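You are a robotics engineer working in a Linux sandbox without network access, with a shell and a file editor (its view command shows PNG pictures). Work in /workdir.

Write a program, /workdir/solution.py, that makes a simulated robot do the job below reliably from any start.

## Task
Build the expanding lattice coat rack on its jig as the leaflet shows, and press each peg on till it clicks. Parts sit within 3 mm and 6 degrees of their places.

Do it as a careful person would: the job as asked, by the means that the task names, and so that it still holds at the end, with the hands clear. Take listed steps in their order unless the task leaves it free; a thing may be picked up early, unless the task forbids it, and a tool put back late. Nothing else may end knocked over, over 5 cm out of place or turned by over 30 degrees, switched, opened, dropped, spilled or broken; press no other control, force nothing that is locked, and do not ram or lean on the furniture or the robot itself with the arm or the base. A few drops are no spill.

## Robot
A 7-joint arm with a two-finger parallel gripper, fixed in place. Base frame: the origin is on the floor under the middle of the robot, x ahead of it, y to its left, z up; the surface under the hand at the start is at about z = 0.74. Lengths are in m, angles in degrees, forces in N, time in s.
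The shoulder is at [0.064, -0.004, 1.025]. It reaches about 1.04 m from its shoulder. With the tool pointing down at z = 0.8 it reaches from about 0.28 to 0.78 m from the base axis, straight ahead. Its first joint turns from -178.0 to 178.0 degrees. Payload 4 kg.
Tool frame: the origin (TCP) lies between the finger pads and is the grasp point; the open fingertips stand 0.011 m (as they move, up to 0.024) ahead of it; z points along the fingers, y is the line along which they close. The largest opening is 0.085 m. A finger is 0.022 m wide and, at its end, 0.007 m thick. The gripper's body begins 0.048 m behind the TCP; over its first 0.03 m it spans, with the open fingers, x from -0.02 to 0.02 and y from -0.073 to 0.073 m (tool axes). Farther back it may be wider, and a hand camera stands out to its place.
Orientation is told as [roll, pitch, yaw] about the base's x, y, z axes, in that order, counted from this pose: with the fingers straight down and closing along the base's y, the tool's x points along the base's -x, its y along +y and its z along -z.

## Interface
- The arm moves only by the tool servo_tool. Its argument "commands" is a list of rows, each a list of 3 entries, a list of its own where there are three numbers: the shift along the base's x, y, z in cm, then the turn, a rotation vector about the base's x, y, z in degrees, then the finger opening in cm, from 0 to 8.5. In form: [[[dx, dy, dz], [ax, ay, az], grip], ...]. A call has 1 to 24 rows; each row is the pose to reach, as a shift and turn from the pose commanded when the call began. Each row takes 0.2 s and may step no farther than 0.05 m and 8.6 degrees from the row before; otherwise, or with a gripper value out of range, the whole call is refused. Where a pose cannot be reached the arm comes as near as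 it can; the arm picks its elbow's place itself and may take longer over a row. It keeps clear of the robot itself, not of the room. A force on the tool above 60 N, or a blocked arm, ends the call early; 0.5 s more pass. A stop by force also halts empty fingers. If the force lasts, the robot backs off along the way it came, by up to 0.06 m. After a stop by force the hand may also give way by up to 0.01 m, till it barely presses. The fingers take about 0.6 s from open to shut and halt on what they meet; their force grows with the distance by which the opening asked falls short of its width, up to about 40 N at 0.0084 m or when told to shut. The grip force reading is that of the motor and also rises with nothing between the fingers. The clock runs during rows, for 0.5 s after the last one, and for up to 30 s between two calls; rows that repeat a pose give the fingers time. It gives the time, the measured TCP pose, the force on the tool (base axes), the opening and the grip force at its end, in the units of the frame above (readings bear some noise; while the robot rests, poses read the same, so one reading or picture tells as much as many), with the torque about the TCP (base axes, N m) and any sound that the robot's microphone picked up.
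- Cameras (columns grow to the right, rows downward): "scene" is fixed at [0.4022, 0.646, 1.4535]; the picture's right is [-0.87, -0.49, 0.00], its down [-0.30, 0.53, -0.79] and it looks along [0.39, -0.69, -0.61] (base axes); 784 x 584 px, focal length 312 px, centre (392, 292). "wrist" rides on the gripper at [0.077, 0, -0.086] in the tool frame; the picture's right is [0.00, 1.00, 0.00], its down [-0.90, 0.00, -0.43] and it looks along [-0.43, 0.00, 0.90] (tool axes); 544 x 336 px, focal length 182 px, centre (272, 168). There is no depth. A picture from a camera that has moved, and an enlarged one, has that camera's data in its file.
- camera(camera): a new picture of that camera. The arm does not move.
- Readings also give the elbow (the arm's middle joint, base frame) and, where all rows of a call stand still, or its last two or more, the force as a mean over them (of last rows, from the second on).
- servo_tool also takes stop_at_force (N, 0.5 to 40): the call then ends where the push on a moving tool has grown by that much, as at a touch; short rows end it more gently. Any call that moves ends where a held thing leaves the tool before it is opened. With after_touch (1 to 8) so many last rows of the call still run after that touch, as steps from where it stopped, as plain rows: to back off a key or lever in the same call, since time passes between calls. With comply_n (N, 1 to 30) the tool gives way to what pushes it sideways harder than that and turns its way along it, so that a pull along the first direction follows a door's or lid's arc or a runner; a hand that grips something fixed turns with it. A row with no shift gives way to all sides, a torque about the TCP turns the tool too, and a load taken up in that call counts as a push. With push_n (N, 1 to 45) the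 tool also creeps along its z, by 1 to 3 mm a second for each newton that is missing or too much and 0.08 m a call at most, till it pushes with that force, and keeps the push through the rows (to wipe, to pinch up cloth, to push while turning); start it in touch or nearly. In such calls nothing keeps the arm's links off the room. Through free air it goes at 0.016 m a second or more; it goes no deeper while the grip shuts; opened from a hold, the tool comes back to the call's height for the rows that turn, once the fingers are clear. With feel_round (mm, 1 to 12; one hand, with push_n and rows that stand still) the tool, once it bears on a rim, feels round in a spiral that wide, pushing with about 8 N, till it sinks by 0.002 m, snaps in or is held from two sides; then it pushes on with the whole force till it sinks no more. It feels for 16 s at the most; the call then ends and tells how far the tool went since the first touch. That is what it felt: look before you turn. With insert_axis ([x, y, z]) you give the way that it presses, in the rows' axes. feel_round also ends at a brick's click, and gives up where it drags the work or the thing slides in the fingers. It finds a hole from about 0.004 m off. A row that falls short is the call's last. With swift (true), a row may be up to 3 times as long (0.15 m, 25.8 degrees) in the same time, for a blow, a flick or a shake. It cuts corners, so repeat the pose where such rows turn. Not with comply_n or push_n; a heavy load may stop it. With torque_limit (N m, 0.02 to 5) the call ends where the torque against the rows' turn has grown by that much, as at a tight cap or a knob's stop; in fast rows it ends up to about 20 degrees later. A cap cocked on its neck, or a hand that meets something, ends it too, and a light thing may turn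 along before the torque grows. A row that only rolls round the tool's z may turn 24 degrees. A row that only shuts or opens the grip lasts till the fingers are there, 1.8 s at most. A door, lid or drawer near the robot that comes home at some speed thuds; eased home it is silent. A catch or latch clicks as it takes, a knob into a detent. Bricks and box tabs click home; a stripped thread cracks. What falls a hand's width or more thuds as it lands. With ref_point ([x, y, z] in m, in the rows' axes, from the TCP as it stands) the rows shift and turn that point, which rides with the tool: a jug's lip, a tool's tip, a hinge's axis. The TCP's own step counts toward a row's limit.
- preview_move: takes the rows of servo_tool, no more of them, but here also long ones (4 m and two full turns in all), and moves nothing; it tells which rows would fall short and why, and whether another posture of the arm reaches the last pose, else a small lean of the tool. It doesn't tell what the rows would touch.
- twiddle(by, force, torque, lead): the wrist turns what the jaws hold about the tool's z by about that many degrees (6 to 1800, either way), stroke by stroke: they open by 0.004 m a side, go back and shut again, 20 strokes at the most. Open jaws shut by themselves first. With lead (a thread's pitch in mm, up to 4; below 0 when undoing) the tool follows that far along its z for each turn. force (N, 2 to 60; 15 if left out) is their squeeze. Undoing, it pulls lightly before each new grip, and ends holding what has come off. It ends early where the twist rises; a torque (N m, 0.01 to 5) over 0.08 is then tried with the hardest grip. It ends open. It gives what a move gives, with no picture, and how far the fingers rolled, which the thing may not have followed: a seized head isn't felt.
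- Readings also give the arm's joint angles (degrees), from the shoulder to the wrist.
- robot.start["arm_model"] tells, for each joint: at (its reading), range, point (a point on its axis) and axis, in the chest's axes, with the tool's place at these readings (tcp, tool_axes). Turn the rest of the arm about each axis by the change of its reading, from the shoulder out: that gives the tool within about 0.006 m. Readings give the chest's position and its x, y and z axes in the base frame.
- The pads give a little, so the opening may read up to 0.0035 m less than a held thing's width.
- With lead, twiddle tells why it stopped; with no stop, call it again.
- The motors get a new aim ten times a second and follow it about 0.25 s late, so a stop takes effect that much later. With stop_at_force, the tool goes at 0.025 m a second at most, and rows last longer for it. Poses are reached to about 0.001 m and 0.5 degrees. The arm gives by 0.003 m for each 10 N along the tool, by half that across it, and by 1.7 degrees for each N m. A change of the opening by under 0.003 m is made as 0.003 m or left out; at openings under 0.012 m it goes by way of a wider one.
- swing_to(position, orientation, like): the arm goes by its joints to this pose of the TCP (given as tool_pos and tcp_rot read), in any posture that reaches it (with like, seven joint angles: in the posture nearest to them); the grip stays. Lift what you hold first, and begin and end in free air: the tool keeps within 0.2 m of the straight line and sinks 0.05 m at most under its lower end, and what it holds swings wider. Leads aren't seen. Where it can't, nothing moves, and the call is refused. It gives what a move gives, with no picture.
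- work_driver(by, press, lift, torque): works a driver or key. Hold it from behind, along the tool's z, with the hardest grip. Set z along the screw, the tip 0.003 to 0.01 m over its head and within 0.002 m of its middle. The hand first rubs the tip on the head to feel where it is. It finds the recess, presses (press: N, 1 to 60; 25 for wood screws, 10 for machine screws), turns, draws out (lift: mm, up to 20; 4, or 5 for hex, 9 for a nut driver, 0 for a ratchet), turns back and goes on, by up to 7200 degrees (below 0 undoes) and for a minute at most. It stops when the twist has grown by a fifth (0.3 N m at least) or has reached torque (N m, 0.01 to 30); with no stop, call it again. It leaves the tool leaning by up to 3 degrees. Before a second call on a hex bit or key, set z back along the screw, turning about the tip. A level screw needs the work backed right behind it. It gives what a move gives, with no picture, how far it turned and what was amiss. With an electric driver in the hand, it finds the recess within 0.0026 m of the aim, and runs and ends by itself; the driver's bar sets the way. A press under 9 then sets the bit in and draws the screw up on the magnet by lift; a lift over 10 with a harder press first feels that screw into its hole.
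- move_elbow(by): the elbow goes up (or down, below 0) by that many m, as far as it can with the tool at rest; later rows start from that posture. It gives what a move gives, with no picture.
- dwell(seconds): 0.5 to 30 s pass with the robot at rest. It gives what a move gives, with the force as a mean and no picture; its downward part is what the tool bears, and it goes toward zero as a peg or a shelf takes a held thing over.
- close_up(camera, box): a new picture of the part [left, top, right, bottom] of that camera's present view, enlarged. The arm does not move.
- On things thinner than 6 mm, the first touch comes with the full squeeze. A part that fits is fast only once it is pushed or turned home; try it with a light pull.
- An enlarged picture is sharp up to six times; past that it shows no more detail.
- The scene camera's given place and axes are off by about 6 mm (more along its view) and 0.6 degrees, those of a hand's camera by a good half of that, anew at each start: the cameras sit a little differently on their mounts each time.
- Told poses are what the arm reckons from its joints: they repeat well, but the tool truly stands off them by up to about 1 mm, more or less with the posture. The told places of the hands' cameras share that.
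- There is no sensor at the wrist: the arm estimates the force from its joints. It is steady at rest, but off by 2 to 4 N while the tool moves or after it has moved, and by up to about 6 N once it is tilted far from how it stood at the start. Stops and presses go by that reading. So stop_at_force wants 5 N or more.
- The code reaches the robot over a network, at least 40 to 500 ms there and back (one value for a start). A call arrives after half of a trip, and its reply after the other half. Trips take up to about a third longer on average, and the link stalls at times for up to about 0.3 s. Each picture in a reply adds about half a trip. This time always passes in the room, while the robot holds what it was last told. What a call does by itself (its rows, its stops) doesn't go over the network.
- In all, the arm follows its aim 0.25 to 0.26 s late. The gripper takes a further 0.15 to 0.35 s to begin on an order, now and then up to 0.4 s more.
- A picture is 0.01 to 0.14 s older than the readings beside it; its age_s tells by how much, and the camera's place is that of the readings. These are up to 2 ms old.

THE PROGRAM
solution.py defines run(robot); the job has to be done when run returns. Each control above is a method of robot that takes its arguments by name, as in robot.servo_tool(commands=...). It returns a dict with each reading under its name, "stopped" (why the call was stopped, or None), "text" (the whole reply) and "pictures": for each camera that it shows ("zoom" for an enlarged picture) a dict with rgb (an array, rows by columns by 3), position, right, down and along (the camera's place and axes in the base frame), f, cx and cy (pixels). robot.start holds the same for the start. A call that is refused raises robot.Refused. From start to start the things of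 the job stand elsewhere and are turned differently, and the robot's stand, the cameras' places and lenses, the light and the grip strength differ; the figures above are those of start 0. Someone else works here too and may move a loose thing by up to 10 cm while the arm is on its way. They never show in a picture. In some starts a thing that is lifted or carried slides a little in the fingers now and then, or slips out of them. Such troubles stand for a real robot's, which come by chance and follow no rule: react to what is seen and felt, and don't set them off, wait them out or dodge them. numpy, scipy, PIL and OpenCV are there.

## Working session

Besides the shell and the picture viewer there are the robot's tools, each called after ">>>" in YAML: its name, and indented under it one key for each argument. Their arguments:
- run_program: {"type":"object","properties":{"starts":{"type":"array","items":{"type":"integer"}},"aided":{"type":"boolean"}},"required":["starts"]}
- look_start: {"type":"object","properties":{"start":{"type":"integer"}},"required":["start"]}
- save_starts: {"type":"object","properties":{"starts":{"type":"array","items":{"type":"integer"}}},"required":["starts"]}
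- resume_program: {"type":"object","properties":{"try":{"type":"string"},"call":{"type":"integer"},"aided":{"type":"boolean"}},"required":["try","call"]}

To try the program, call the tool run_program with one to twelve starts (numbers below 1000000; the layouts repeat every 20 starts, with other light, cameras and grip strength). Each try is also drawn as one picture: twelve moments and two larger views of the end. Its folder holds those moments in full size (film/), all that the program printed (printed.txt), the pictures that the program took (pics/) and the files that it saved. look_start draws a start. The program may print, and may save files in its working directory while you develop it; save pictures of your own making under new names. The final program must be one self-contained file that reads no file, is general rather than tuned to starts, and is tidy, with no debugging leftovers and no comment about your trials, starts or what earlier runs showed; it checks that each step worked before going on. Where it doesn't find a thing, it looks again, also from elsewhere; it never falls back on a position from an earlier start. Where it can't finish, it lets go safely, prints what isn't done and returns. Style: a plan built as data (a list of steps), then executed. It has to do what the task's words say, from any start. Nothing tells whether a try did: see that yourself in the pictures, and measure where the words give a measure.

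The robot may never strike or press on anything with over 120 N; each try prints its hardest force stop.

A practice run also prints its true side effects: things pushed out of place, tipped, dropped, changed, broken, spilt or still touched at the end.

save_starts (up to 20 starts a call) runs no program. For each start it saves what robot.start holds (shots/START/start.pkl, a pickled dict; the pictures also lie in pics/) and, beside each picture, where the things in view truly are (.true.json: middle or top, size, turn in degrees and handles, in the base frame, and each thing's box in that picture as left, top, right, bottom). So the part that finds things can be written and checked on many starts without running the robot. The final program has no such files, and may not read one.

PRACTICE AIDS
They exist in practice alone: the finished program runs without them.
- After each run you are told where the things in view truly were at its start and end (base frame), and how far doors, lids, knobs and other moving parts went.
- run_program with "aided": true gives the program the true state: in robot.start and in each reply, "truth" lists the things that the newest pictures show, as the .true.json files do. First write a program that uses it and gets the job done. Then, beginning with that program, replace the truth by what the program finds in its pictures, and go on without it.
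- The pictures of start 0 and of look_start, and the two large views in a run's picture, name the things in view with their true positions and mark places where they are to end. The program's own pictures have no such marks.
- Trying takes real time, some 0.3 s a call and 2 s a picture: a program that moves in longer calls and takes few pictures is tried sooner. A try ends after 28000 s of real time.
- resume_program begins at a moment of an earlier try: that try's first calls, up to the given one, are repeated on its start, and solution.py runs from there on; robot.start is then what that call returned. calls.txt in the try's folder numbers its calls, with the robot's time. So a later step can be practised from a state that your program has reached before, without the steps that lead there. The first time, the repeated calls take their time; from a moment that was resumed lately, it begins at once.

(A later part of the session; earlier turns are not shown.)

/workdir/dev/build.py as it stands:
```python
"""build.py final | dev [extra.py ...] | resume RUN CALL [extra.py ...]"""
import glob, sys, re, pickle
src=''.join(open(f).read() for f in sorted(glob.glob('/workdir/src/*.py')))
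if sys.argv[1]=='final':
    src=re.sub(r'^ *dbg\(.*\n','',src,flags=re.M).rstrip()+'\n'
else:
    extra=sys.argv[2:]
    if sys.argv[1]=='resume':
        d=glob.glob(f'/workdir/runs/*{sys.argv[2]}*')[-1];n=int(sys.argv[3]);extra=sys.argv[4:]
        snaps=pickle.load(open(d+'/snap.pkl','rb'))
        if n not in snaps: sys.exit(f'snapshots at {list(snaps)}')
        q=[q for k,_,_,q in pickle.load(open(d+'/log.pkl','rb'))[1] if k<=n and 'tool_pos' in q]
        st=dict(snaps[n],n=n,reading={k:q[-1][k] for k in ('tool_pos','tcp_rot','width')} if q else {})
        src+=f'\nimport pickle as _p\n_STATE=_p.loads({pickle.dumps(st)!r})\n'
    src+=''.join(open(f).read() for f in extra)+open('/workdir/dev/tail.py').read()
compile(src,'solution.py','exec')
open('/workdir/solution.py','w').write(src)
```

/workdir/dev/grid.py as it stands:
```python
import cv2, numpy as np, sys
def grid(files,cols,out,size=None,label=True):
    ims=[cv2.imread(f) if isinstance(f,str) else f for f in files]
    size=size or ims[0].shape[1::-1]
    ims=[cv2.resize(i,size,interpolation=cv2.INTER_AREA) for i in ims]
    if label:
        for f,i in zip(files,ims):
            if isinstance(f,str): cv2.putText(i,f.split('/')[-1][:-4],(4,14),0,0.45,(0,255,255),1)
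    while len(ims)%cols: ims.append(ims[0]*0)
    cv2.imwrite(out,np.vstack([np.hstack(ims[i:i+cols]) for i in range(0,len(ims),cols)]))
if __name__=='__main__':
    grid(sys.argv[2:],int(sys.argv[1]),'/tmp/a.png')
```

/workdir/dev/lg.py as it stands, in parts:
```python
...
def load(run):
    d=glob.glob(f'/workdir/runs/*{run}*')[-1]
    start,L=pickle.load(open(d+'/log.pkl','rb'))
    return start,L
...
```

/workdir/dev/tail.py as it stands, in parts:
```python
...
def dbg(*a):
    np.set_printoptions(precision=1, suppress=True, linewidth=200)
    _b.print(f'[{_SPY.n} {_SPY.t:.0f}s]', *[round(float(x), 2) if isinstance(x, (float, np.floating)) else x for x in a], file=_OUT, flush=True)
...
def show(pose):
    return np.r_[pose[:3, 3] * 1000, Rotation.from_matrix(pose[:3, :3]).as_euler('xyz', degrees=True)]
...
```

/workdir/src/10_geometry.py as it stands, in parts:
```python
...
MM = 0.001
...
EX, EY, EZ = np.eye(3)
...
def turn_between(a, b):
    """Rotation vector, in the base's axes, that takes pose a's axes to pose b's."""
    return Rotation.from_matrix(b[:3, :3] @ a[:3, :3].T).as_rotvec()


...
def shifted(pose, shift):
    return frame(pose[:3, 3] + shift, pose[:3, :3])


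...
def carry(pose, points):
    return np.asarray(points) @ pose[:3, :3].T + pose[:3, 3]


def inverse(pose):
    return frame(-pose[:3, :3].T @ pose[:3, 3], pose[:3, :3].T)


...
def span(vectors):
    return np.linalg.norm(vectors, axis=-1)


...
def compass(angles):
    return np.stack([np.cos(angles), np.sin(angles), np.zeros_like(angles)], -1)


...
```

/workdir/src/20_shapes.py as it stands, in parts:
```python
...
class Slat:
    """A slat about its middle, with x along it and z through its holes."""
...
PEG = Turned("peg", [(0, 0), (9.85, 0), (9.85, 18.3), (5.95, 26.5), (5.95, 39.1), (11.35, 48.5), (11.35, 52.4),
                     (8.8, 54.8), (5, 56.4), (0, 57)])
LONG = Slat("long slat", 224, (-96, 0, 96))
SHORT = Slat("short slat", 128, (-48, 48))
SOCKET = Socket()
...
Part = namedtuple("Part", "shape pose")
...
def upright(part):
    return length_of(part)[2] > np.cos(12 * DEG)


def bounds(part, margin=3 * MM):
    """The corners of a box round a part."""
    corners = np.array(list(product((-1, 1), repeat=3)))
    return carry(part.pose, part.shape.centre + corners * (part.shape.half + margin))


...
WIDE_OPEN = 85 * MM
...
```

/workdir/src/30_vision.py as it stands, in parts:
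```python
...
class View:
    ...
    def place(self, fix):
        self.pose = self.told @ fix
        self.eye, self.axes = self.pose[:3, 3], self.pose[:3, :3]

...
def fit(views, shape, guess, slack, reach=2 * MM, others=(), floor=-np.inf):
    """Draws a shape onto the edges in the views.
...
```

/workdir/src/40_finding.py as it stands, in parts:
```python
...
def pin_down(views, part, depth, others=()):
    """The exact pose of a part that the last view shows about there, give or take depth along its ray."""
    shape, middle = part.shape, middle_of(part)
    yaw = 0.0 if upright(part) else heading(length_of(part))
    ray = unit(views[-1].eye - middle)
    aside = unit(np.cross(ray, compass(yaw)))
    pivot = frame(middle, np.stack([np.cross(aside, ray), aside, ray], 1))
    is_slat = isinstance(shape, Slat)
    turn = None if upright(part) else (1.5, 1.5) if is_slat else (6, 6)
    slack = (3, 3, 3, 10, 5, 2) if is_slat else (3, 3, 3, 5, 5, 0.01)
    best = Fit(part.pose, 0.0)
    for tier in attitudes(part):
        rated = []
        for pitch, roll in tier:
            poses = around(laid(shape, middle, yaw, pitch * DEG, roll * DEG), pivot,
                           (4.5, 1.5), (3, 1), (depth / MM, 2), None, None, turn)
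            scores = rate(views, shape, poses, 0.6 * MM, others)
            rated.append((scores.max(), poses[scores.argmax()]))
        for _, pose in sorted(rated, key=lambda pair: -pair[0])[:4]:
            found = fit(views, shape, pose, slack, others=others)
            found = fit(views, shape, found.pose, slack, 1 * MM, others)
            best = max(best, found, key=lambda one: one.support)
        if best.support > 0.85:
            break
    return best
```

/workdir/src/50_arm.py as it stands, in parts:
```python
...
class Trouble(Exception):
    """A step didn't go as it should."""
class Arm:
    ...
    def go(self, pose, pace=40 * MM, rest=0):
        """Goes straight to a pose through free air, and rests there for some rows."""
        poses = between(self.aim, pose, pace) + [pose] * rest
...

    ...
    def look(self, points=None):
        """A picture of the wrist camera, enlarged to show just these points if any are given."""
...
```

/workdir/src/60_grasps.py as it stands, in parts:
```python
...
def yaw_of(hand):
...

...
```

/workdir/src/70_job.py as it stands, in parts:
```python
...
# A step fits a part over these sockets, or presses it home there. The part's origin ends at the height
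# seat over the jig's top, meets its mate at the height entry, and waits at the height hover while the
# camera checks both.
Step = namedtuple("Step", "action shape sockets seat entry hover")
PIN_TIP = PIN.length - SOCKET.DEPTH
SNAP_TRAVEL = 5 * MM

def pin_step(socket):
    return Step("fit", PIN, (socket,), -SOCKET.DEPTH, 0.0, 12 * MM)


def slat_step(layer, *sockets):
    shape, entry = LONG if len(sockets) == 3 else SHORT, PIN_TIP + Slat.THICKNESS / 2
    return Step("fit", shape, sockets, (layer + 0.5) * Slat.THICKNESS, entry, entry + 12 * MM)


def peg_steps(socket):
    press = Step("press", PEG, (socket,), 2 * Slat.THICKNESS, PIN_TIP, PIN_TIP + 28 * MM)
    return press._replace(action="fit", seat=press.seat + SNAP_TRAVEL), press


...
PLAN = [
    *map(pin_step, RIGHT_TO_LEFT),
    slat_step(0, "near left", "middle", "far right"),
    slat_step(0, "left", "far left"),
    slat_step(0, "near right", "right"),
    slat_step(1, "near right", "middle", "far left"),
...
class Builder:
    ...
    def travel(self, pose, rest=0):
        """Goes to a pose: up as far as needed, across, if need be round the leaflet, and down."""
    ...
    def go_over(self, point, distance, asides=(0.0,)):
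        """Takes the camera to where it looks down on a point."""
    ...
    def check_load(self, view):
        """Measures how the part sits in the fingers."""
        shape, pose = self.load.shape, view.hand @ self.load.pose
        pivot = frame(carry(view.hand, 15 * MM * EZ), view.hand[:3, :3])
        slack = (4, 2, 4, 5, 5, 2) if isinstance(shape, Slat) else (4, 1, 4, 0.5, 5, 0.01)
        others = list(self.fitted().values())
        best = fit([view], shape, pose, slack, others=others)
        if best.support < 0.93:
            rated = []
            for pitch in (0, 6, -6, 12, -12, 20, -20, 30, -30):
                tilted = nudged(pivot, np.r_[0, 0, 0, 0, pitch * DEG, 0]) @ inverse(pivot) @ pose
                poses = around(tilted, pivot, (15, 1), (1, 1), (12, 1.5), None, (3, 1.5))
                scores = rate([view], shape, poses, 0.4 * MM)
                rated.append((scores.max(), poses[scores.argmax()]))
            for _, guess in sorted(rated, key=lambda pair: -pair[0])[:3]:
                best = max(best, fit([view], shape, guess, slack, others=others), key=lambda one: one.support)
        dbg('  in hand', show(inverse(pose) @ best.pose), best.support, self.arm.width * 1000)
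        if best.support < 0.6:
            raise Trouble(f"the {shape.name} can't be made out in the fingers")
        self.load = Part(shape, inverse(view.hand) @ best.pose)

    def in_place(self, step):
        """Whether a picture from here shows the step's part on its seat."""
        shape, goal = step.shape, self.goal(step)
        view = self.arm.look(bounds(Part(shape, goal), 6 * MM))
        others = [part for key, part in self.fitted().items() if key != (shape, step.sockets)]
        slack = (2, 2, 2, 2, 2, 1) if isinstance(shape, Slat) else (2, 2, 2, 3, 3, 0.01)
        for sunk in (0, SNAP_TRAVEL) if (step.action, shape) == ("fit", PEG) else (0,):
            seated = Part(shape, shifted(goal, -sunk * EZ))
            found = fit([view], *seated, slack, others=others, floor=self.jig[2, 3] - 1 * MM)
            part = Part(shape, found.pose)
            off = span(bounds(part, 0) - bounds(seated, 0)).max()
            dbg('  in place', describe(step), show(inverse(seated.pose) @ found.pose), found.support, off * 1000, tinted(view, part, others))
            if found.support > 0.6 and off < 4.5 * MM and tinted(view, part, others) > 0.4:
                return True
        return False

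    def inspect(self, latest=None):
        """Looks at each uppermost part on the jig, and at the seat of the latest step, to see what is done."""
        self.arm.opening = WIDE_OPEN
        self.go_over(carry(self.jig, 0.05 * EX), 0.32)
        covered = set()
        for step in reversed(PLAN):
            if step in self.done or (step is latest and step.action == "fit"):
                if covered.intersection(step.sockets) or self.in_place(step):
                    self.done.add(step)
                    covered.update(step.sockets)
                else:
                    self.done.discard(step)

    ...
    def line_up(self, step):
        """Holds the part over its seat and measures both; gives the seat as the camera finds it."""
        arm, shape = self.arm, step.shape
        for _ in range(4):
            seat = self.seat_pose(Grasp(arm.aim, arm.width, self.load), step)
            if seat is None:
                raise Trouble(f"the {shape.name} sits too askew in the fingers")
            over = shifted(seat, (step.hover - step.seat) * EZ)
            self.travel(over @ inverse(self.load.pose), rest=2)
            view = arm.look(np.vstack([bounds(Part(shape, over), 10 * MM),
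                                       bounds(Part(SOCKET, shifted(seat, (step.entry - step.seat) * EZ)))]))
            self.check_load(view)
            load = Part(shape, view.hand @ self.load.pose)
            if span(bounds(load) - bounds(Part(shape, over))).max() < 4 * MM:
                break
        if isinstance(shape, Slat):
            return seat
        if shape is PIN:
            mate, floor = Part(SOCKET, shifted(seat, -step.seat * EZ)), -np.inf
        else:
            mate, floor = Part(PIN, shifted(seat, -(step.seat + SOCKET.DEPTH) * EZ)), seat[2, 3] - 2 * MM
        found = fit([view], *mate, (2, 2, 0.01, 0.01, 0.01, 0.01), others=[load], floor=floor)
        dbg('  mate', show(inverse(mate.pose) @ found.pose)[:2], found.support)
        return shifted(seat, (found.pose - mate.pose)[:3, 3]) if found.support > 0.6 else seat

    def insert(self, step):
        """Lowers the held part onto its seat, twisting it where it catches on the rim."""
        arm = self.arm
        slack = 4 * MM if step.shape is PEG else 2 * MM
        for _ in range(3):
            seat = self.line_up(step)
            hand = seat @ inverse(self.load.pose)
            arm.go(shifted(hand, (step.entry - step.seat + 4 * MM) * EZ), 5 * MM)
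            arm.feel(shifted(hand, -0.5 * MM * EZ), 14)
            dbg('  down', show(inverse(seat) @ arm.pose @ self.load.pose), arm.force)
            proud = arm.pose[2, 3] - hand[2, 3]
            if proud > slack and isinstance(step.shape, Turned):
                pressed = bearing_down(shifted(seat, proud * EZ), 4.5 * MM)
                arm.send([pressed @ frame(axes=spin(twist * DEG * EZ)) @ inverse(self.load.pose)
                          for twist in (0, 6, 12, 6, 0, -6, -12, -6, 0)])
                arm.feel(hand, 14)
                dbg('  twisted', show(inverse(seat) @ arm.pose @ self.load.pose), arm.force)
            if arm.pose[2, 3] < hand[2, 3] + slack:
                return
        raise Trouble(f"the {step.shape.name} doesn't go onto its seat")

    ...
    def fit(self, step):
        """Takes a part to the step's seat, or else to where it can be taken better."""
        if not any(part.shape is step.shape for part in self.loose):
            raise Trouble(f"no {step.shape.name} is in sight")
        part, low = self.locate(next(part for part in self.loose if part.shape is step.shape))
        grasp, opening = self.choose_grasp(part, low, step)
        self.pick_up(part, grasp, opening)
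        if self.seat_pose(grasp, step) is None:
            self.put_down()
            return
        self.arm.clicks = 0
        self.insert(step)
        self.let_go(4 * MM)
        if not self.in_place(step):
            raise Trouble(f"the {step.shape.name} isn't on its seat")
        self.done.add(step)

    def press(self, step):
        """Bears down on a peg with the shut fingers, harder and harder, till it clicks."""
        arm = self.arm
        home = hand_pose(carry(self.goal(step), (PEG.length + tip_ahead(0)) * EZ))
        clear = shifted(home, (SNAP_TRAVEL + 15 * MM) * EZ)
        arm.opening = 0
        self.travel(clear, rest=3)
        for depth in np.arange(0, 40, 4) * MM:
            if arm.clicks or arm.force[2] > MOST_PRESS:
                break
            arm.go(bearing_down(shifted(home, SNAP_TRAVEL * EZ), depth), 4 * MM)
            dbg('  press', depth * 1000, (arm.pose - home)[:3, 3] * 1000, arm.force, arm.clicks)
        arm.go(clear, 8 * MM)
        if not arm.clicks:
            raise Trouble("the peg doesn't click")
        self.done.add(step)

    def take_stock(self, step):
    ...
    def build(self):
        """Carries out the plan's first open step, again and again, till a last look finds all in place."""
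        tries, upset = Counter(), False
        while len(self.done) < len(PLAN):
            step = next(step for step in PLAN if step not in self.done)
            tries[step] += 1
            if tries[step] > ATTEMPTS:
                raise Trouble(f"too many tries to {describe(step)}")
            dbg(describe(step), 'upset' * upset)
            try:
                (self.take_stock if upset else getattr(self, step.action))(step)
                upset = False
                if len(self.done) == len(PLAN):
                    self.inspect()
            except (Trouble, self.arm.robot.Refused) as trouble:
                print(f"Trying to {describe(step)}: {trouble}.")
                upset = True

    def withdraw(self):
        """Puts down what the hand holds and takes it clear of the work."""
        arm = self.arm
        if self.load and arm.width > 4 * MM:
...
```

```bash
cd /workdir; cat > dev/ed.py <<'E'
def sub(path, old, new, count=1):
    path='/workdir/src/'+[f for f in __import__('os').listdir('/workdir/src') if f.startswith(str(path))][0]
    s=open(path).read(); assert old in s, (path, old); open(path,'w').write(s.replace(old,new,count))
E
python3 - <<'E'
exec(open('dev/ed.py').read())
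sub(40,'''    slack = (3, 3, 3, 10, 5, 2) if is_slat else (3, 3, 3, 5, 5, 0.01)''','''    slack = (3, 3, 3, 10, 5, 2) if is_slat else (3, 3, 3, 0.1, 0.1, 0.01) if upright(part) else (3, 3, 3, 5, 5, 0.01)''')
sub(70,'''# seat over the jig's top, meets its mate at the height entry, and waits at the height hover while the
# camera checks both.
Step = namedtuple("Step", "action shape sockets seat entry hover")''','''# seat over the jig's top, and meets its mate at the height entry.
Step = namedtuple("Step", "action shape sockets seat entry")''')
sub(70,'SNAP_TRAVEL = 5 * MM','SNAP_TRAVEL = 6.5 * MM')
sub(70,'-SOCKET.DEPTH, 0.0, 12 * MM)','-SOCKET.DEPTH, 0.0)')
sub(70,'''    shape, entry = LONG if len(sockets) == 3 else SHORT, PIN_TIP + Slat.THICKNESS / 2
    return Step("fit", shape, sockets, (layer + 0.5) * Slat.THICKNESS, entry, entry + 12 * MM)''','''    shape = LONG if len(sockets) == 3 else SHORT
    return Step("fit", shape, sockets, (layer + 0.5) * Slat.THICKNESS, PIN_TIP + Slat.THICKNESS / 2)''')
sub(70,'PIN_TIP, PIN_TIP + 28 * MM)','PIN_TIP)')
sub(70,'''        best = fit([view], shape, pose, slack, others=others)
        if best.support < 0.93:
''','''        best = fit([view], shape, pose, slack, others=others)
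        dbg('  as held', show(inverse(pose) @ best.pose), best.support)
        if best.support < 0.88:
''')
sub(70,'''            for _, guess in sorted(rated, key=lambda pair: -pair[0])[:3]:
                best = max(best, fit([view], shape, guess, slack, others=others), key=lambda one: one.support)
''','''            moved = [fit([view], shape, guess, slack, others=others)
                     for _, guess in sorted(rated, key=lambda pair: -pair[0])[:3]]
            best = max(best, *moved, key=lambda one: one.support - 0.3 * span(turn_between(pose, one.pose)))
''')
sub(70,'''        for sunk in (0, SNAP_TRAVEL) if (step.action, shape) == ("fit", PEG) else (0,):
            seated = Part(shape, shifted(goal, -sunk * EZ))
''','''        perched = (step.action, shape) == ("fit", PEG)
        for rise in (0, 4 * MM, -SNAP_TRAVEL) if perched else (0,):
            seated = Part(shape, shifted(goal, rise * EZ))
''')
sub(70,'''off < 4.5 * MM and''','''off < (7 if perched else 4.5) * MM and''')
sub(70,'''    def inspect(self, latest=None):
        """Looks at each uppermost part on the jig, and at the seat of the latest step, to see what is done."""
        self.arm.opening = WIDE_OPEN
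        self.go_over(carry(self.jig, 0.05 * EX), 0.32)
        covered = set()
        for step in reversed(PLAN):
            if step in self.done or (step is latest and step.action == "fit"):
                if covered.intersection(step.sockets) or self.in_place(step):
''','''    def go_over_jig(self):
        self.arm.opening = WIDE_OPEN
        self.go_over(carry(self.jig, 0.05 * EX), 0.32)

    def inspect(self, latest):
        """Looks at each unfastened part on the jig, and at the seat of the latest step, to see what is done."""
        self.go_over_jig()
        covered = set()
        for step in reversed(PLAN):
            if step in self.done or (step is latest and step.action == "fit"):
                if step.action == "press" or covered.intersection(step.sockets) or self.in_place(step):
''')
sub(70,'''            over = shifted(seat, (step.hover - step.seat) * EZ)
            self.travel(over @ inverse(self.load.pose), rest=2)
            view = arm.look(np.vstack([bounds(Part(shape, over), 10 * MM),
                                       bounds(Part(SOCKET, shifted(seat, (step.entry - step.seat) * EZ)))]))
''','''            entry = shifted(seat, (step.entry - step.seat) * EZ)
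            over = shifted(entry, 12 * MM * EZ - 20 * MM * compass(yaw_of(seat @ inverse(self.load.pose))))
            self.travel(over @ inverse(self.load.pose), rest=2)
            view = arm.look(np.vstack([bounds(Part(shape, over), 10 * MM), bounds(Part(SOCKET, entry), 8 * MM)]))
''')
sub(70,'seat[2, 3] - 2 * MM','seat[2, 3] - SNAP_TRAVEL + 3 * MM')
sub(70,'''            if proud > slack and isinstance''','''            if proud > 2 * MM and isinstance''')
sub(70,'''            arm.go(shifted(hand, (step.entry - step.seat + 4 * MM) * EZ), 5 * MM)
''','''            arm.go(shifted(hand, (step.entry - step.seat + 5 * MM) * EZ), 6 * MM)
''')
sub(70,'''            raise Trouble("the peg doesn't click")
''','''            raise Trouble("the peg doesn't click")
        arm.clicks = 0
''')
sub(70,'''        self.arm.clicks = 0
        self.insert(step)''','''        self.insert(step)''')
sub(70,'''                upset = False
                if len(self.done) == len(PLAN):
                    self.inspect()
''','''                upset = False
''')
sub(70,'''again and again, till a last look finds all in place."""''','''again and again, and looks over the finished rack."""''')
sub(70,'''                upset = True

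''','''                upset = True
        self.go_over_jig()
        self.done -= {step for step in PLAN if step.action == "press" and not self.in_place(step)}

''')
E
python3 dev/build.py dev
```

```text
(no output)
```

>>> run_program:
  starts: [0,1,2,5,7,9]

```text
start 0: the program ran to its end; ended at 389 s after 316 calls; force stops 0; side effects: none; picture: runs/014_start0/film.png
truly, at the start (base frame, m): pivot pin middle [0.596, 0.237, 0.766], turned -90.0 degrees; pivot pin middle [0.642, 0.237, 0.766], turned -90.0 degrees; pivot pin middle [0.688, 0.237, 0.766], turned -90.0 degrees; pivot pin middle [0.734, 0.237, 0.766], turned -90.0 degrees; pivot pin middle [0.619, 0.193, 0.766], turned -90.0 degrees; pivot pin middle [0.665, 0.193, 0.766], turned -90.0 degrees; pivot pin middle [0.711, 0.193, 0.766], turned -90.0 degrees; short slat middle [0.774, -0.416, 0.755], turned 12.0 degrees; long slat middle [0.686, -0.316, 0.755], turned 3.0 degrees; short slat middle [0.611, -0.469, 0.745], turned 6.0 degrees; short slat middle [0.767, -0.362, 0.755], turned 0.0 degrees; long slat middle [0.718, -0.233, 0.755], turned 2.0 degrees; short slat middle [0.593, -0.391, 0.755], turned -1.0 degrees; coat peg middle [0.596, 0.347, 0.775], turned 0.0 degrees; coat peg middle [0.642, 0.347, 0.775], turned 0.0 degrees; coat peg middle [0.688, 0.347, 0.775], turned 0.0 degrees
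truly, at the end (base frame, m): pivot pin middle [0.596, 0.237, 0.766], turned -90.0 degrees; pivot pin middle [0.582, -0.093, 0.769], turned -90.0 degrees; pivot pin middle [0.688, 0.237, 0.766], turned -90.0 degrees; pivot pin middle [0.734, 0.237, 0.766], turned -90.0 degrees; pivot pin middle [0.65, -0.161, 0.769], turned -90.0 degrees; pivot pin middle [0.711, 0.193, 0.766], turned -91.0 degrees; short slat middle [0.774, -0.416, 0.755], turned 12.0 degrees; long slat middle [0.686, -0.316, 0.755], turned 3.0 degrees; short slat middle [0.611, -0.469, 0.745], turned 6.0 degrees; short slat middle [0.767, -0.362, 0.755], turned 0.0 degrees; long slat middle [0.718, -0.233, 0.755], turned 2.0 degrees; short slat middle [0.593, -0.391, 0.755], turned -1.0 degrees; coat peg middle [0.596, 0.347, 0.775], turned 0.0 degrees; coat peg middle [0.642, 0.347, 0.775], turned 0.0 degrees; coat peg middle [0.688, 0.347, 0.775], turned 0.0 degrees; coat peg middle [0.734, 0.347, 0.775], turned 0.0 degrees
[98] Trying to fit the pin at near right: the pin isn't properly between the fingers.
[133] Trying to fit the pin at middle: the pin isn't properly between the fingers.
[149] Trying to fit the pin at middle: the pin isn't properly between the fingers.
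[165] Trying to fit the pin at middle: the pin isn't properly between the fingers.
[181] Trying to fit the pin at middle: the pin isn't properly between the fingers.
[197] Trying to fit the pin at middle: the pin isn't properly between the fingers.
[213] Trying to fit the pin at middle: the pin isn't properly between the fingers.
[229] Trying to fit the pin at middle: the pin isn't properly between the fingers.
[245] Trying to fit the pin at middle: the pin isn't properly between the fingers.
[261] Trying to fit the pin at middle: the pin isn't properly between the fingers.
[277] Trying to fit the pin at middle: the pin isn't properly between the fingers.
[293] Trying to fit the pin at middle: the pin isn't properly between the fingers.
[309] Trying to fit the pin at middle: the pin isn't properly between the fingers.
[315] Giving up: too many tries to fit the pin at middle.
[316] Not done: fit the pin at middle; fit the pin at far left; fit the pin at near left; fit the pin at left; fit the long slat at near left - middle - far

start 1: the program ran to its end; ended at 396 s after 317 calls; force stops 0; side effects: none; picture: runs/014_start1/film.png
truly, at the start (base frame, m): pivot pin middle [0.596, 0.237, 0.766], turned -90.0 degrees; pivot pin middle [0.642, 0.237, 0.766], turned -90.0 degrees; pivot pin middle [0.688, 0.237, 0.766], turned -90.0 degrees; pivot pin middle [0.734, 0.236, 0.766], turned -92.0 degrees; pivot pin middle [0.619, 0.193, 0.766], turned -90.0 degrees; pivot pin middle [0.665, 0.193, 0.766], turned -90.0 degrees; pivot pin middle [0.711, 0.193, 0.766], turned -90.0 degrees; short slat middle [0.744, -0.459, 0.745], turned -4.0 degrees; long slat middle [0.685, -0.306, 0.755], turned 0.0 degrees; short slat middle [0.536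, -0.448, 0.745], turned -26.0 degrees; short slat middle [0.762, -0.416, 0.755], turned -1.0 degrees; long slat middle [0.688, -0.241, 0.755], turned 0.0 degrees; short slat middle [0.597, -0.366, 0.755], turned 4.0 degrees; coat peg middle [0.596, 0.347, 0.775], turned 0.0 degrees; coat peg middle [0.642, 0.347, 0.775], turned 0.0 degrees; coat peg middle [0.688, 0.347, 0.775], turned 0.0 degrees
truly, at the end (base frame, m): pivot pin middle [0.596, 0.237, 0.766], turned -90.0 degrees; pivot pin middle [0.582, -0.093, 0.769], turned -82.0 degrees; pivot pin middle [0.688, 0.237, 0.766], turned -90.0 degrees; pivot pin middle [0.734, 0.236, 0.766], turned -92.0 degrees; pivot pin middle [0.65, -0.161, 0.769], turned -90.0 degrees; pivot pin middle [0.711, 0.193, 0.766], turned -90.0 degrees; short slat middle [0.744, -0.459, 0.745], turned -4.0 degrees; long slat middle [0.685, -0.306, 0.755], turned 0.0 degrees; short slat middle [0.536, -0.448, 0.745], turned -26.0 degrees; short slat middle [0.762, -0.416, 0.755], turned -1.0 degrees; long slat middle [0.688, -0.241, 0.755], turned 0.0 degrees; short slat middle [0.597, -0.366, 0.755], turned 4.0 degrees; coat peg middle [0.596, 0.347, 0.775], turned 0.0 degrees; coat peg middle [0.642, 0.347, 0.775], turned 0.0 degrees; coat peg middle [0.688, 0.347, 0.775], turned 0.0 degrees; coat peg middle [0.734, 0.347, 0.775], turned 0.0 degrees
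[97] Trying to fit the pin at near right: the pin isn't properly between the fingers.
[134] Trying to fit the pin at middle: the pin isn't properly between the fingers.
[150] Trying to fit the pin at middle: the pin isn't properly between the fingers.
[166] Trying to fit the pin at middle: the pin isn't properly between the fingers.
[182] Trying to fit the pin at middle: the pin isn't properly between the fingers.
[198] Trying to fit the pin at middle: the pin isn't properly between the fingers.
[214] Trying to fit the pin at middle: the pin isn't properly between the fingers.
[230] Trying to fit the pin at middle: the pin isn't properly between the fingers.
[246] Trying to fit the pin at middle: the pin isn't properly between the fingers.
[262] Trying to fit the pin at middle: the pin isn't properly between the fingers.
[278] Trying to fit the pin at middle: the pin isn't properly between the fingers.
[294] Trying to fit the pin at middle: the pin isn't properly between the fingers.
[310] Trying to fit the pin at middle: the pin isn't properly between the fingers.
[316] Giving up: too many tries to fit the pin at middle.
[317] Not done: fit the pin at middle; fit the pin at far left; fit the pin at near left; fit the pin at left; fit the long slat at near left - middle - far

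start 2: the program ran to its end; ended at 407 s after 315 calls; force stops 0; side effects: none; picture: runs/014_start2/film.png
truly, at the start (base frame, m): pivot pin middle [0.596, 0.237, 0.766], turned -90.0 degrees; pivot pin middle [0.642, 0.237, 0.766], turned -90.0 degrees; pivot pin middle [0.688, 0.237, 0.766], turned -90.0 degrees; pivot pin middle [0.734, 0.237, 0.766], turned -90.0 degrees; pivot pin middle [0.619, 0.193, 0.766], turned -90.0 degrees; pivot pin middle [0.665, 0.193, 0.766], turned -90.0 degrees; pivot pin middle [0.711, 0.193, 0.766], turned -90.0 degrees; short slat middle [0.826, -0.443, 0.753], turned 8.0 degrees; long slat middle [0.684, -0.319, 0.755], turned 2.0 degrees; short slat middle [0.611, -0.456, 0.75], turned 4.0 degrees; short slat middle [0.765, -0.385, 0.755], turned 6.0 degrees; long slat middle [0.653, -0.226, 0.755], turned -1.0 degrees; short slat middle [0.594, -0.381, 0.755], turned 10.0 degrees; coat peg middle [0.596, 0.347, 0.775], turned 0.0 degrees; coat peg middle [0.642, 0.347, 0.775], turned 0.0 degrees; coat peg middle [0.688, 0.347, 0.775], turned 0.0 degrees
truly, at the end (base frame, m): pivot pin middle [0.596, 0.237, 0.766], turned -90.0 degrees; pivot pin middle [0.582, -0.093, 0.769], turned -90.0 degrees; pivot pin middle [0.688, 0.237, 0.766], turned -90.0 degrees; pivot pin middle [0.734, 0.237, 0.766], turned -90.0 degrees; pivot pin middle [0.718, -0.093, 0.769], turned -90.0 degrees; pivot pin middle [0.65, -0.161, 0.769], turned -90.0 degrees; pivot pin middle [0.711, 0.193, 0.766], turned -90.0 degrees; short slat middle [0.826, -0.443, 0.753], turned 8.0 degrees; long slat middle [0.684, -0.319, 0.755], turned 2.0 degrees; short slat middle [0.611, -0.456, 0.75], turned 4.0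 degrees; short slat middle [0.765, -0.385, 0.755], turned 6.0 degrees; long slat middle [0.653, -0.226, 0.755], turned -1.0 degrees; short slat middle [0.594, -0.381, 0.755], turned 10.0 degrees; coat peg middle [0.596, 0.347, 0.775], turned 0.0 degrees; coat peg middle [0.642, 0.347, 0.775], turned 0.0 degrees; coat peg middle [0.688, 0.347, 0.775], turned 0.0 degrees
[98] Trying to fit the pin at near right: the pin isn't properly between the fingers.
[132] Trying to fit the pin at middle: the pin isn't properly between the fingers.
[148] Trying to fit the pin at middle: the pin isn't properly between the fingers.
[164] Trying to fit the pin at middle: the pin isn't properly between the fingers.
[180] Trying to fit the pin at middle: the pin isn't properly between the fingers.
[196] Trying to fit the pin at middle: the pin isn't properly between the fingers.
[212] Trying to fit the pin at middle: the pin isn't properly between the fingers.
[228] Trying to fit the pin at middle: the pin isn't properly between the fingers.
[244] Trying to fit the pin at middle: the pin isn't properly between the fingers.
[260] Trying to fit the pin at middle: the pin isn't properly between the fingers.
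[276] Trying to fit the pin at middle: the pin isn't properly between the fingers.
[292] Trying to fit the pin at middle: the pin isn't properly between the fingers.
[308] Trying to fit the pin at middle: the pin isn't properly between the fingers.
[314] Giving up: too many tries to fit the pin at middle.
[315] Not done: fit the pin at middle; fit the pin at far left; fit the pin at near left; fit the pin at left; fit the long slat at near left - middle - far

start 5: the program ran to its end; ended at 421 s after 304 calls; force stops 0; side effects: none; picture: runs/014_start5/film.png
truly, at the start (base frame, m): pivot pin middle [0.596, 0.237, 0.766], turned -90.0 degrees; pivot pin middle [0.642, 0.236, 0.766], turned -86.0 degrees; pivot pin middle [0.688, 0.237, 0.766], turned -90.0 degrees; pivot pin middle [0.734, 0.237, 0.766], turned -90.0 degrees; pivot pin middle [0.619, 0.193, 0.766], turned -90.0 degrees; pivot pin middle [0.664, 0.192, 0.766], turned -81.0 degrees; pivot pin middle [0.711, 0.193, 0.766], turned -90.0 degrees; short slat middle [0.727, -0.477, 0.745], turned -13.0 degrees; long slat middle [0.691, -0.315, 0.755], turned 0.0 degrees; short slat middle [0.581, -0.457, 0.745], turned 0.0 degrees; short slat middle [0.776, -0.392, 0.755], turned -3.0 degrees; long slat middle [0.68, -0.234, 0.755], turned 6.0 degrees; short slat middle [0.47, -0.305, 0.745], turned -6.0 degrees; coat peg middle [0.596, 0.347, 0.775], turned 0.0 degrees; coat peg middle [0.642, 0.347, 0.775], turned 0.0 degrees; coat peg middle [0.688, 0.347, 0.775], turned 0.0 degrees
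truly, at the end (base frame, m): pivot pin middle [0.596, 0.237, 0.766], turned -90.0 degrees; pivot pin middle [0.642, 0.236, 0.766], turned -86.0 degrees; pivot pin middle [0.688, 0.237, 0.766], turned -90.0 degrees; pivot pin middle [0.734, 0.237, 0.766], turned -90.0 degrees; pivot pin middle [0.718, -0.093, 0.769], turned -90.0 degrees; pivot pin middle [0.65, -0.161, 0.769], turned -81.0 degrees; pivot pin middle [0.711, 0.193, 0.766], turned -90.0 degrees; short slat middle [0.727, -0.477, 0.745], turned -13.0 degrees; long slat middle [0.691, -0.315, 0.755], turned 0.0 degrees; short slat middle [0.581, -0.457, 0.745], turned 0.0 degrees; short slat middle [0.776, -0.392, 0.755], turned -3.0 degrees; long slat middle [0.68, -0.234, 0.755], turned 6.0 degrees; short slat middle [0.47, -0.305, 0.745], turned -6.0 degrees; coat peg middle [0.596, 0.347, 0.775], turned 0.0 degrees; coat peg middle [0.642, 0.347, 0.775], turned 0.0 degrees; coat peg middle [0.688, 0.347, 0.775], turned 0.0 degrees
[74] Trying to fit the pin at far right: the pin isn't where it was.
[91] Trying to fit the pin at far right: the pin isn't where it was.
[133] Trying to fit the pin at near right: the pin isn't properly between the fingers.
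[148] Trying to fit the pin at near right: the pin isn't properly between the fingers.
[163] Trying to fit the pin at near right: the pin isn't properly between the fingers.
[178] Trying to fit the pin at near right: the pin isn't properly between the fingers.
[193] Trying to fit the pin at near right: the pin isn't properly between the fingers.
[208] Trying to fit the pin at near right: the pin isn't properly between the fingers.
[223] Trying to fit the pin at near right: the pin isn't properly between the fingers.
[238] Trying to fit the pin at near right: the pin isn't properly between the fingers.
[253] Trying to fit the pin at near right: the pin isn't properly between the fingers.
[268] Trying to fit the pin at near right: the pin isn't properly between the fingers.
[283] Trying to fit the pin at near right: the pin isn't properly between the fingers.
[298] Trying to fit the pin at near right: the pin isn't properly between the fingers.
[303] Giving up: too many tries to fit the pin at near right.
[304] Not done: fit the pin at near right; fit the pin at middle; fit the pin at far left; fit the pin at near left; fit the pin at left; fit the long slat

start 7: the program ran to its end; ended at 1012 s after 471 calls; force stops 0; side effects: none; picture: runs/014_start7/film.png
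truly, at the start (base frame, m): pivot pin middle [0.596, 0.237, 0.766], turned -90.0 degrees; pivot pin middle [0.642, 0.237, 0.766], turned -90.0 degrees; pivot pin middle [0.688, 0.237, 0.766], turned -90.0 degrees; pivot pin middle [0.734, 0.237, 0.766], turned -90.0 degrees; pivot pin middle [0.619, 0.193, 0.766], turned -90.0 degrees; pivot pin middle [0.666, 0.193, 0.766], turned -93.0 degrees; pivot pin middle [0.711, 0.193, 0.766], turned -90.0 degrees; short slat middle [0.82, -0.442, 0.753], turned -2.0 degrees; long slat middle [0.751, -0.306, 0.755], turned 8.0 degrees; short slat middle [0.617, -0.454, 0.75], turned 1.0 degrees; short slat middle [0.836, -0.378, 0.752], turned 5.0 degrees; long slat middle [0.615, -0.216, 0.75], turned -1.0 degrees; short slat middle [0.545, -0.309, 0.752], turned -33.0 degrees; coat peg middle [0.596, 0.347, 0.775], turned 0.0 degrees; coat peg middle [0.642, 0.347, 0.775], turned 0.0 degrees; coat peg middle [0.688, 0.347, 0.775], turned 0.0 degrees
truly, at the end (base frame, m): pivot pin middle [0.596, 0.237, 0.766], turned -90.0 degrees; pivot pin middle [0.642, 0.237, 0.766], turned -90.0 degrees; pivot pin middle [0.688, 0.237, 0.766], turned -90.0 degrees; pivot pin middle [0.734, 0.237, 0.766], turned -90.0 degrees; pivot pin middle [0.619, 0.193, 0.766], turned -90.0 degrees; pivot pin middle [0.449, -0.024, 0.759], turned -56.0 degrees; pivot pin middle [0.711, 0.193, 0.766], turned -90.0 degrees; short slat middle [0.82, -0.442, 0.753], turned -2.0 degrees; long slat middle [0.751, -0.306, 0.755], turned 8.0 degrees; short slat middle [0.617, -0.454, 0.75], turned 1.0 degrees; short slat middle [0.836, -0.378, 0.752], turned 5.0 degrees; long slat middle [0.615, -0.216, 0.75], turned -1.0 degrees; short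 slat middle [0.545, -0.309, 0.752], turned -33.0 degrees; coat peg middle [0.596, 0.347, 0.775], turned 0.0 degrees; coat peg middle [0.642, 0.347, 0.775], turned 0.0 degrees; coat peg middle [0.688, 0.347, 0.775], turned 0.0 degrees
[64] Trying to fit the pin at right: the arm stopped: stopped in row 8: the held thing left the tool; the commanded pose is now the measured one.
solution.py:1369: UserWarning: Gimbal lock detected. Setting third angle to zero since it is not possible to uniquely determine all angles.
  self.put_down()
[134] Trying to fit the pin at right: the pin isn't where it was.
[168] Trying to fit the pin at right: the pin isn't where it was.
[202] Trying to fit the pin at right: the pin isn't where it was.
[236] Trying to fit the pin at right: the pin isn't where it was.
[270] Trying to fit the pin at right: the pin isn't where it was.
[304] Trying to fit the pin at right: the pin isn't where it was.
[338] Trying to fit the pin at right: the pin isn't where it was.
[372] Trying to fit the pin at right: the pin isn't where it was.
[406] Trying to fit the pin at right: the pin isn't where it was.
[440] Trying to fit the pin at right: the pin isn't where it was.
[470] Giving up: too many tries to fit the pin at right.
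[471] Not done: fit the pin at right; fit the pin at far right; fit the pin at near right; fit the pin at middle; fit the pin at far left; fit the pin at ne

start 9: the program ran to its end; ended at 468 s after 316 calls; force stops 0; side effects: none; picture: runs/014_start9/film.png
truly, at the start (base frame, m): pivot pin middle [0.596, 0.237, 0.766], turned -90.0 degrees; pivot pin middle [0.642, 0.237, 0.766], turned -90.0 degrees; pivot pin middle [0.688, 0.237, 0.766], turned -90.0 degrees; pivot pin middle [0.734, 0.237, 0.766], turned -90.0 degrees; pivot pin middle [0.619, 0.193, 0.766], turned -90.0 degrees; pivot pin middle [0.665, 0.193, 0.766], turned -90.0 degrees; pivot pin middle [0.711, 0.192, 0.766], turned -93.0 degrees; short slat middle [0.747, -0.451, 0.753], turned -13.0 degrees; long slat middle [0.687, -0.292, 0.755], turned -2.0 degrees; short slat middle [0.522, -0.438, 0.75], turned -20.0 degrees; short slat middle [0.825, -0.38, 0.753], turned 6.0 degrees; long slat middle [0.685, -0.25, 0.755], turned 0.0 degrees; short slat middle [0.591, -0.342, 0.755], turned 8.0 degrees; coat peg middle [0.596, 0.347, 0.775], turned 0.0 degrees; coat peg middle [0.642, 0.347, 0.775], turned 0.0 degrees; coat peg middle [0.688, 0.347, 0.775], turned 0.0 degrees
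truly, at the end (base frame, m): pivot pin middle [0.596, 0.237, 0.766], turned -90.0 degrees; pivot pin middle [0.582, -0.093, 0.769], turned -90.0 degrees; pivot pin middle [0.688, 0.237, 0.766], turned -90.0 degrees; pivot pin middle [0.734, 0.237, 0.766], turned -90.0 degrees; pivot pin middle [0.718, -0.093, 0.769], turned -90.0 degrees; pivot pin middle [0.65, -0.161, 0.769], turned -90.0 degrees; pivot pin middle [0.711, 0.192, 0.766], turned -94.0 degrees; short slat middle [0.747, -0.451, 0.753], turned -13.0 degrees; long slat middle [0.687, -0.292, 0.755], turned -2.0 degrees; short slat middle [0.522, -0.438, 0.75], turned -20.0 degrees; short slat middle [0.825, -0.38, 0.753], turned 6.0 degrees; long slat middle [0.685, -0.25, 0.755], turned 0.0 degrees; short slat middle [0.591, -0.342, 0.755], turned 8.0 degrees; coat peg middle [0.596, 0.347, 0.775], turned 0.0 degrees; coat peg middle [0.642, 0.347, 0.775], turned 0.0 degrees; coat peg middle [0.688, 0.347, 0.775], turned 0.0 degrees
[98] Trying to fit the pin at near right: the pin isn't properly between the fingers.
[133] Trying to fit the pin at middle: the pin isn't properly between the fingers.
[149] Trying to fit the pin at middle: the pin isn't properly between the fingers.
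[165] Trying to fit the pin at middle: the pin isn't properly between the fingers.
[181] Trying to fit the pin at middle: the pin isn't properly between the fingers.
[197] Trying to fit the pin at middle: the pin isn't properly between the fingers.
[213] Trying to fit the pin at middle: the pin isn't properly between the fingers.
[229] Trying to fit the pin at middle: the pin isn't properly between the fingers.
[245] Trying to fit the pin at middle: the pin isn't properly between the fingers.
[261] Trying to fit the pin at middle: the pin isn't properly between the fingers.
[277] Trying to fit the pin at middle: the pin isn't properly between the fingers.
[293] Trying to fit the pin at middle: the pin isn't properly between the fingers.
[309] Trying to fit the pin at middle: the pin isn't properly between the fingers.
[315] Giving up: too many tries to fit the pin at middle.
[316] Not done: fit the pin at middle; fit the pin at far left; fit the pin at near left; fit the pin at left; fit the long slat at near left - middle - far
```

```bash
cd /workdir; cut -c1-170 runs/014_start0/dbg.txt | sed -n '1,75p'; python3 dev/lg.py calls 014_start0 90 99 | cut -c1-200
```

```text
[21 34s] jig [650.4 -25.3 755.4   0.1  -0.   -0. ] fix [-0.2 -0.9  1.3  0.  -0.2  0.1]
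[23 38s] leaflet [838.3   5.2 740.4   0.    0.   11.5] 0.77
[25 40s]   spotted pin True [735.  236.6 744.7   0.   -0.   -0. ] 0.53 0.99 1.0 False
[25 40s]   spotted pin True [595.5 236.5 744.1  -0.    0.   -0. ] 0.51 1.0 0.98 False
[25 40s]   spotted pin True [711.8 192.1 744.7  -0.   -0.    0. ] 0.45 1.0 0.74 False
[25 40s]   spotted pin True [642.2 236.6 745.8  -0.    0.   -0. ] 0.38 1.0 0.37 False
[25 40s]   spotted pin True [688.5 236.6 746.1  -0.   -0.    0. ] 0.38 0.95 0.44 False
[25 40s]   spotted pin True [582.3  42.4 750.   -0.    0.    0. ] 0.34 0.44 0.03 False
[25 40s]   spotted pin True [665.4 192.1 744.6  -0.    0.   -0. ] 0.32 0.94 0.47 False
[25 40s]   spotted pin True [618.8 191.9 743.2  -0.    0.   -0. ] 0.31 0.95 0.57 False
[25 40s]   spotted pin True [717.8 306.5 744.2   0.   -0.   -0. ] 0.3 0.57 0.0 False
[25 40s]   spotted pin True [650.4 110.4 750.4  -0.   -0.    0. ] 0.3 0.51 0.01 False
[25 40s]   spotted pin True [740.5 355.  750.2  -0.   -0.    0. ] 0.26 0.49 0.0 False
[25 40s]   spotted pin True [648.4 341.  750.3  -0.    0.   -0. ] 0.24 0.59 0.37 False
[25 40s]   spotted pin True [748.  181.8 747.1   0.    0.    0. ] 0.22 0.36 0.0 False
[25 40s]   spotted pin True [741.7 289.3 744.7   0.    0.    0. ] 0.21 0.37 0.0 False
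[25 40s]   spotted pin True [528.5 403.6 747.4  -0.    0.   -0. ] 0.2 0.35 0.0 False
[25 40s]   spotted pin True [685.4 345.6 747.   -0.   -0.    0. ] 0.19 0.51 0.01 False
[25 40s]   spotted pin False [641.6 237.3 734.3   1.8  20.6 -90.2] 0.14 0.63 0.08 False
[25 40s]   spotted pin False [ 642.8  340.7  763.3  176.3   25.3 -119.8] 0.12 0.69 0.38 False
[26 40s]   spotted short slat False [597.5 341.7 744.5   0.1 -29.  -61.3] 0.14 0.63 0.22 False
[26 40s]   spotted short slat False [733.5 339.7 747.8   7.5  27.1  61.7] 0.14 0.59 0.34 False
[26 40s]   spotted short slat False [703.1 329.5 752.1  -1.3  -4.8  34.2] 0.13 0.61 0.18 False
[26 40s]   spotted short slat False [675.1 283.7 748.7  13.2 -14.8  30.5] 0.13 0.55 0.09 False
[26 40s]   spotted short slat False [611.5 316.2 742.5   1.9  26.4 -61.3] 0.13 0.58 0.23 False
[26 40s]   spotted short slat False [716.5 309.9 759.4  -9.6 -28.4  63.4] 0.12 0.46 0.26 False
[26 40s]   spotted peg True [733.9 346.2 748.6   0.   -0.   -0. ] 0.81 0.89 0.62 False
[26 40s]   spotted peg True [665.3 302.2 749.3  -0.   -0.    0. ] 0.77 0.97 0.93 False
[26 40s]   spotted peg True [710.6 302.  750.4   0.   -0.1  -0. ] 0.77 0.97 0.81 False
[26 40s]   spotted peg True [688.1 346.1 748.7   0.1  -0.   -0. ] 0.76 0.99 0.7 False
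[26 40s]   spotted peg True [620.  301.9 751.    0.    0.    0. ] 0.73 0.97 0.85 False
[26 40s]   spotted peg True [596.4 346.8 747.1   0.    0.    0. ] 0.7 0.92 0.61 False
[26 40s]   spotted peg True [642.3 346.6 747.3   0.    0.1   0. ] 0.67 0.98 0.7 False
[28 64s]   spotted pin True [ 622.5 -236.5  746.2    0.    -0.    -0. ] 0.35 0.43 0.0 False
[28 64s]   spotted pin True [ 718.2 -233.2  745.     0.     0.     0. ] 0.35 0.36 0.0 False
[28 64s]   spotted pin True [ 684.5 -318.9  748.9   -0.1   -0.     0. ] 0.34 0.56 0.0 False
[28 64s]   spotted pin True [ 594.9 -322.5  744.7   -0.     0.    -0. ] 0.34 0.53 0.0 False
[28 64s]   spotted pin True [ 712.9 -360.7  748.3   -0.     0.    -0. ] 0.34 0.5 0.0 False
[28 64s]   spotted pin True [ 658.9 -458.7  746.2    0.    -0.    -0. ] 0.33 0.41 0.0 False
[28 64s]   spotted pin True [ 566.6 -469.3  744.     0.     0.     0. ] 0.33 0.39 0.0 False
[28 64s]   spotted pin True [ 543.6 -390.2  747.8    0.    -0.    -0. ] 0.32 0.52 0.0 False
[28 64s]   spotted pin True [ 650.4 -161.   750.5    0.     0.     0. ] 0.32 0.41 0.05 False
[28 64s]   spotted pin True [ 642.6 -389.7  744.8   -0.    -0.     0. ] 0.31 0.51 0.01 False
[28 64s]   spotted pin True [ 726.4 -424.9  746.2   -0.     0.    -0. ] 0.29 0.41 0.01 False
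[28 64s]   spotted pin True [ 638.3 -435.5  748.4    0.     0.     0. ] 0.21 0.39 0.0 False
[28 64s]   spotted pin True [ 736.8 -329.8  746.5   -0.    -0.     0. ] 0.2 0.36 0.0 False
[28 64s]   spotted pin True [ 734.1 -404.9  746.    -0.    -0.     0. ] 0.2 0.29 0.0 False
[28 64s]   spotted pin True [ 735.7 -381.7  746.1   -0.    -0.     0. ] 0.19 0.3 0.0 False
[28 64s]   spotted pin True [ 634.7 -336.   745.7   -0.     0.    -0. ] 0.19 0.44 0.0 False
[28 64s]   spotted pin False [ 583.5 -396.7  761.9   -1.3   80.2  -89.8] 0.24 0.69 0.17 False
[28 64s]   spotted pin False [ 732.4 -237.   746.8  177.8   72.4   90.5] 0.17 0.56 0.12 False
[28 64s]   spotted pin False [ 637.3 -243.7  767.2  178.    72.6   90.3] 0.15 0.71 0.05 False
[28 64s]   spotted pin False [ 579.6 -380.4  745.9 -179.1   81.4  -86.4] 0.15 0.61 0.11 False
[29 64s]   spotted long slat False [ 686.8 -316.   754.5    2.7   -0.     2.6] 0.73 1.0 0.98 False
[29 64s]   spotted long slat False [ 718.5 -227.9  749.8   38.2    1.6    2.3] 0.65 1.0 0.88 False
[29 64s]   spotted short slat False [ 610.6 -471.5  739.5  -12.7    3.     4.2] 0.8 1.0 1.0 False
[29 64s]   spotted short slat False [ 593.1 -391.5  754.7   -5.2   -1.    -1.3] 0.65 1.0 0.99 False
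[29 64s]   spotted short slat False [ 769.5 -362.6  749.7   -0.9   -7.8    0.4] 0.39 1.0 1.0 False
[29 64s]   spotted short slat False [ 777.  -419.3  744.5  -15.5   -2.3   13. ] 0.38 1.0 1.0 False
[31 78s]   spotted pin True [ 797.6 -437.1  745.9   -0.    -0.     0. ] 0.22 0.32 0.0 False
[31 78s]   spotted pin True [ 650.4 -159.9  748.     0.     0.     0. ] 0.2 0.47 0.07 False
[31 78s]   spotted pin True [ 800.1 -390.9  746.7   -0.    -0.     0. ] 0.19 0.4 0.0 False
[31 78s]   spotted pin True [ 800.1 -252.3  746.8   -0.    -0.     0. ] 0.19 0.41 0.0 False
[31 78s]   spotted pin True [ 898.  -158.5  748.6    0.    -0.    -0. ] 0.18 0.28 0.0 False
[31 78s]   spotted pin True [ 736.9 -338.1  747.2    0.    -0.    -0. ] 0.17 0.21 0.0 False
[31 78s]   spotted pin True [ 737.1 -252.9  746.2   -0.    -0.     0. ] 0.16 0.53 0.03 False
[31 78s]   spotted pin True [ 736.5 -401.9  746.3    0.    -0.    -0. ] 0.16 0.42 0.0 False
[31 78s]   spotted pin True [ 736.8 -387.6  746.9    0.    -0.    -0. ] 0.15 0.39 0.0 False
[31 78s]   spotted pin True [ 744.3 -181.3  747.8    0.     0.     0. ] 0.14 0.26 0.0 False
[31 78s]   spotted pin True [ 797.9 -342.6  749.5   -0.     0.    -0. ] 0.14 0.36 0.0 False
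[31 78s]   spotted pin True [ 736.6 -438.4  746.9    0.    -0.    -0. ] 0.13 0.45 0.0 False
[33 81s]   spotted pin True [ 650.1 -161.9  751.     0.    -0.    -0. ] 0.31 0.52 0.12 False
[33 81s]   spotted pin True [ 634.1 -436.9  747.5    0.     0.     0. ] 0.21 0.28 0.01 False
[33 81s]   spotted pin True [ 568.5 -437.   746.8   -0.     0.    -0. ] 0.19 0.32 0.0 False
[33 81s]   spotted pin True [ 634.5 -335.9  746.     0.    -0.    -0. ] 0.17 0.36 0.02 False
90 close_up
91 servo_tool 5 {} [ 0.8 94.4 -0.3] [0.6492, 0.1919, 0.8796] [0.1, 5.2, 179.9] [-0.1, 1.0, -1.5] 0.0163 0.1  
92 close_up
93 servo_tool 4 {} [ 62.4   0.9 -58.9] [0.7049, 0.1917, 0.8271] [-0.1, 0.3, 179.8] [1.1, 0.2, -0.6] 0.0163 0.1  
94 close_up
95 servo_tool 3 {} [  6.7   1.1 -27.9] [0.7074, 0.1903, 0.8176] [-0.1, 0.4, 179.3] [-0.5, 2.1, -0.7] 0.0163 0.2  
96 servo_tool 2 {'stop_at_force': 12} [ 0.  0. -8.] [0.7075, 0.1906, 0.8092] [-0.1, 0.4, 179.3] [1.0, 1.7, -1.1] 0.0163 0.1  
97 servo_tool 2 {} [0. 0. 0.] [0.7075, 0.1906, 0.8095] [-0.1, 0.4, 179.3] [2.0, 0.0, -2.1] 0.0 32.4  
98 servo_tool 2 {} [0. 0. 0.] [0.7074, 0.1906, 0.8094] [-0.1, 0.4, 179.3] [2.4, 0.7, -0.9] 0.0179 0.1  
99 servo_tool 1 {} [ 0.  0. 10.] [0.7075, 0.1902, 0.8184] [-0.1, 0.5, 179.3] [-0.1, 0.6, -0.4] 0.0851 0.1  
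```

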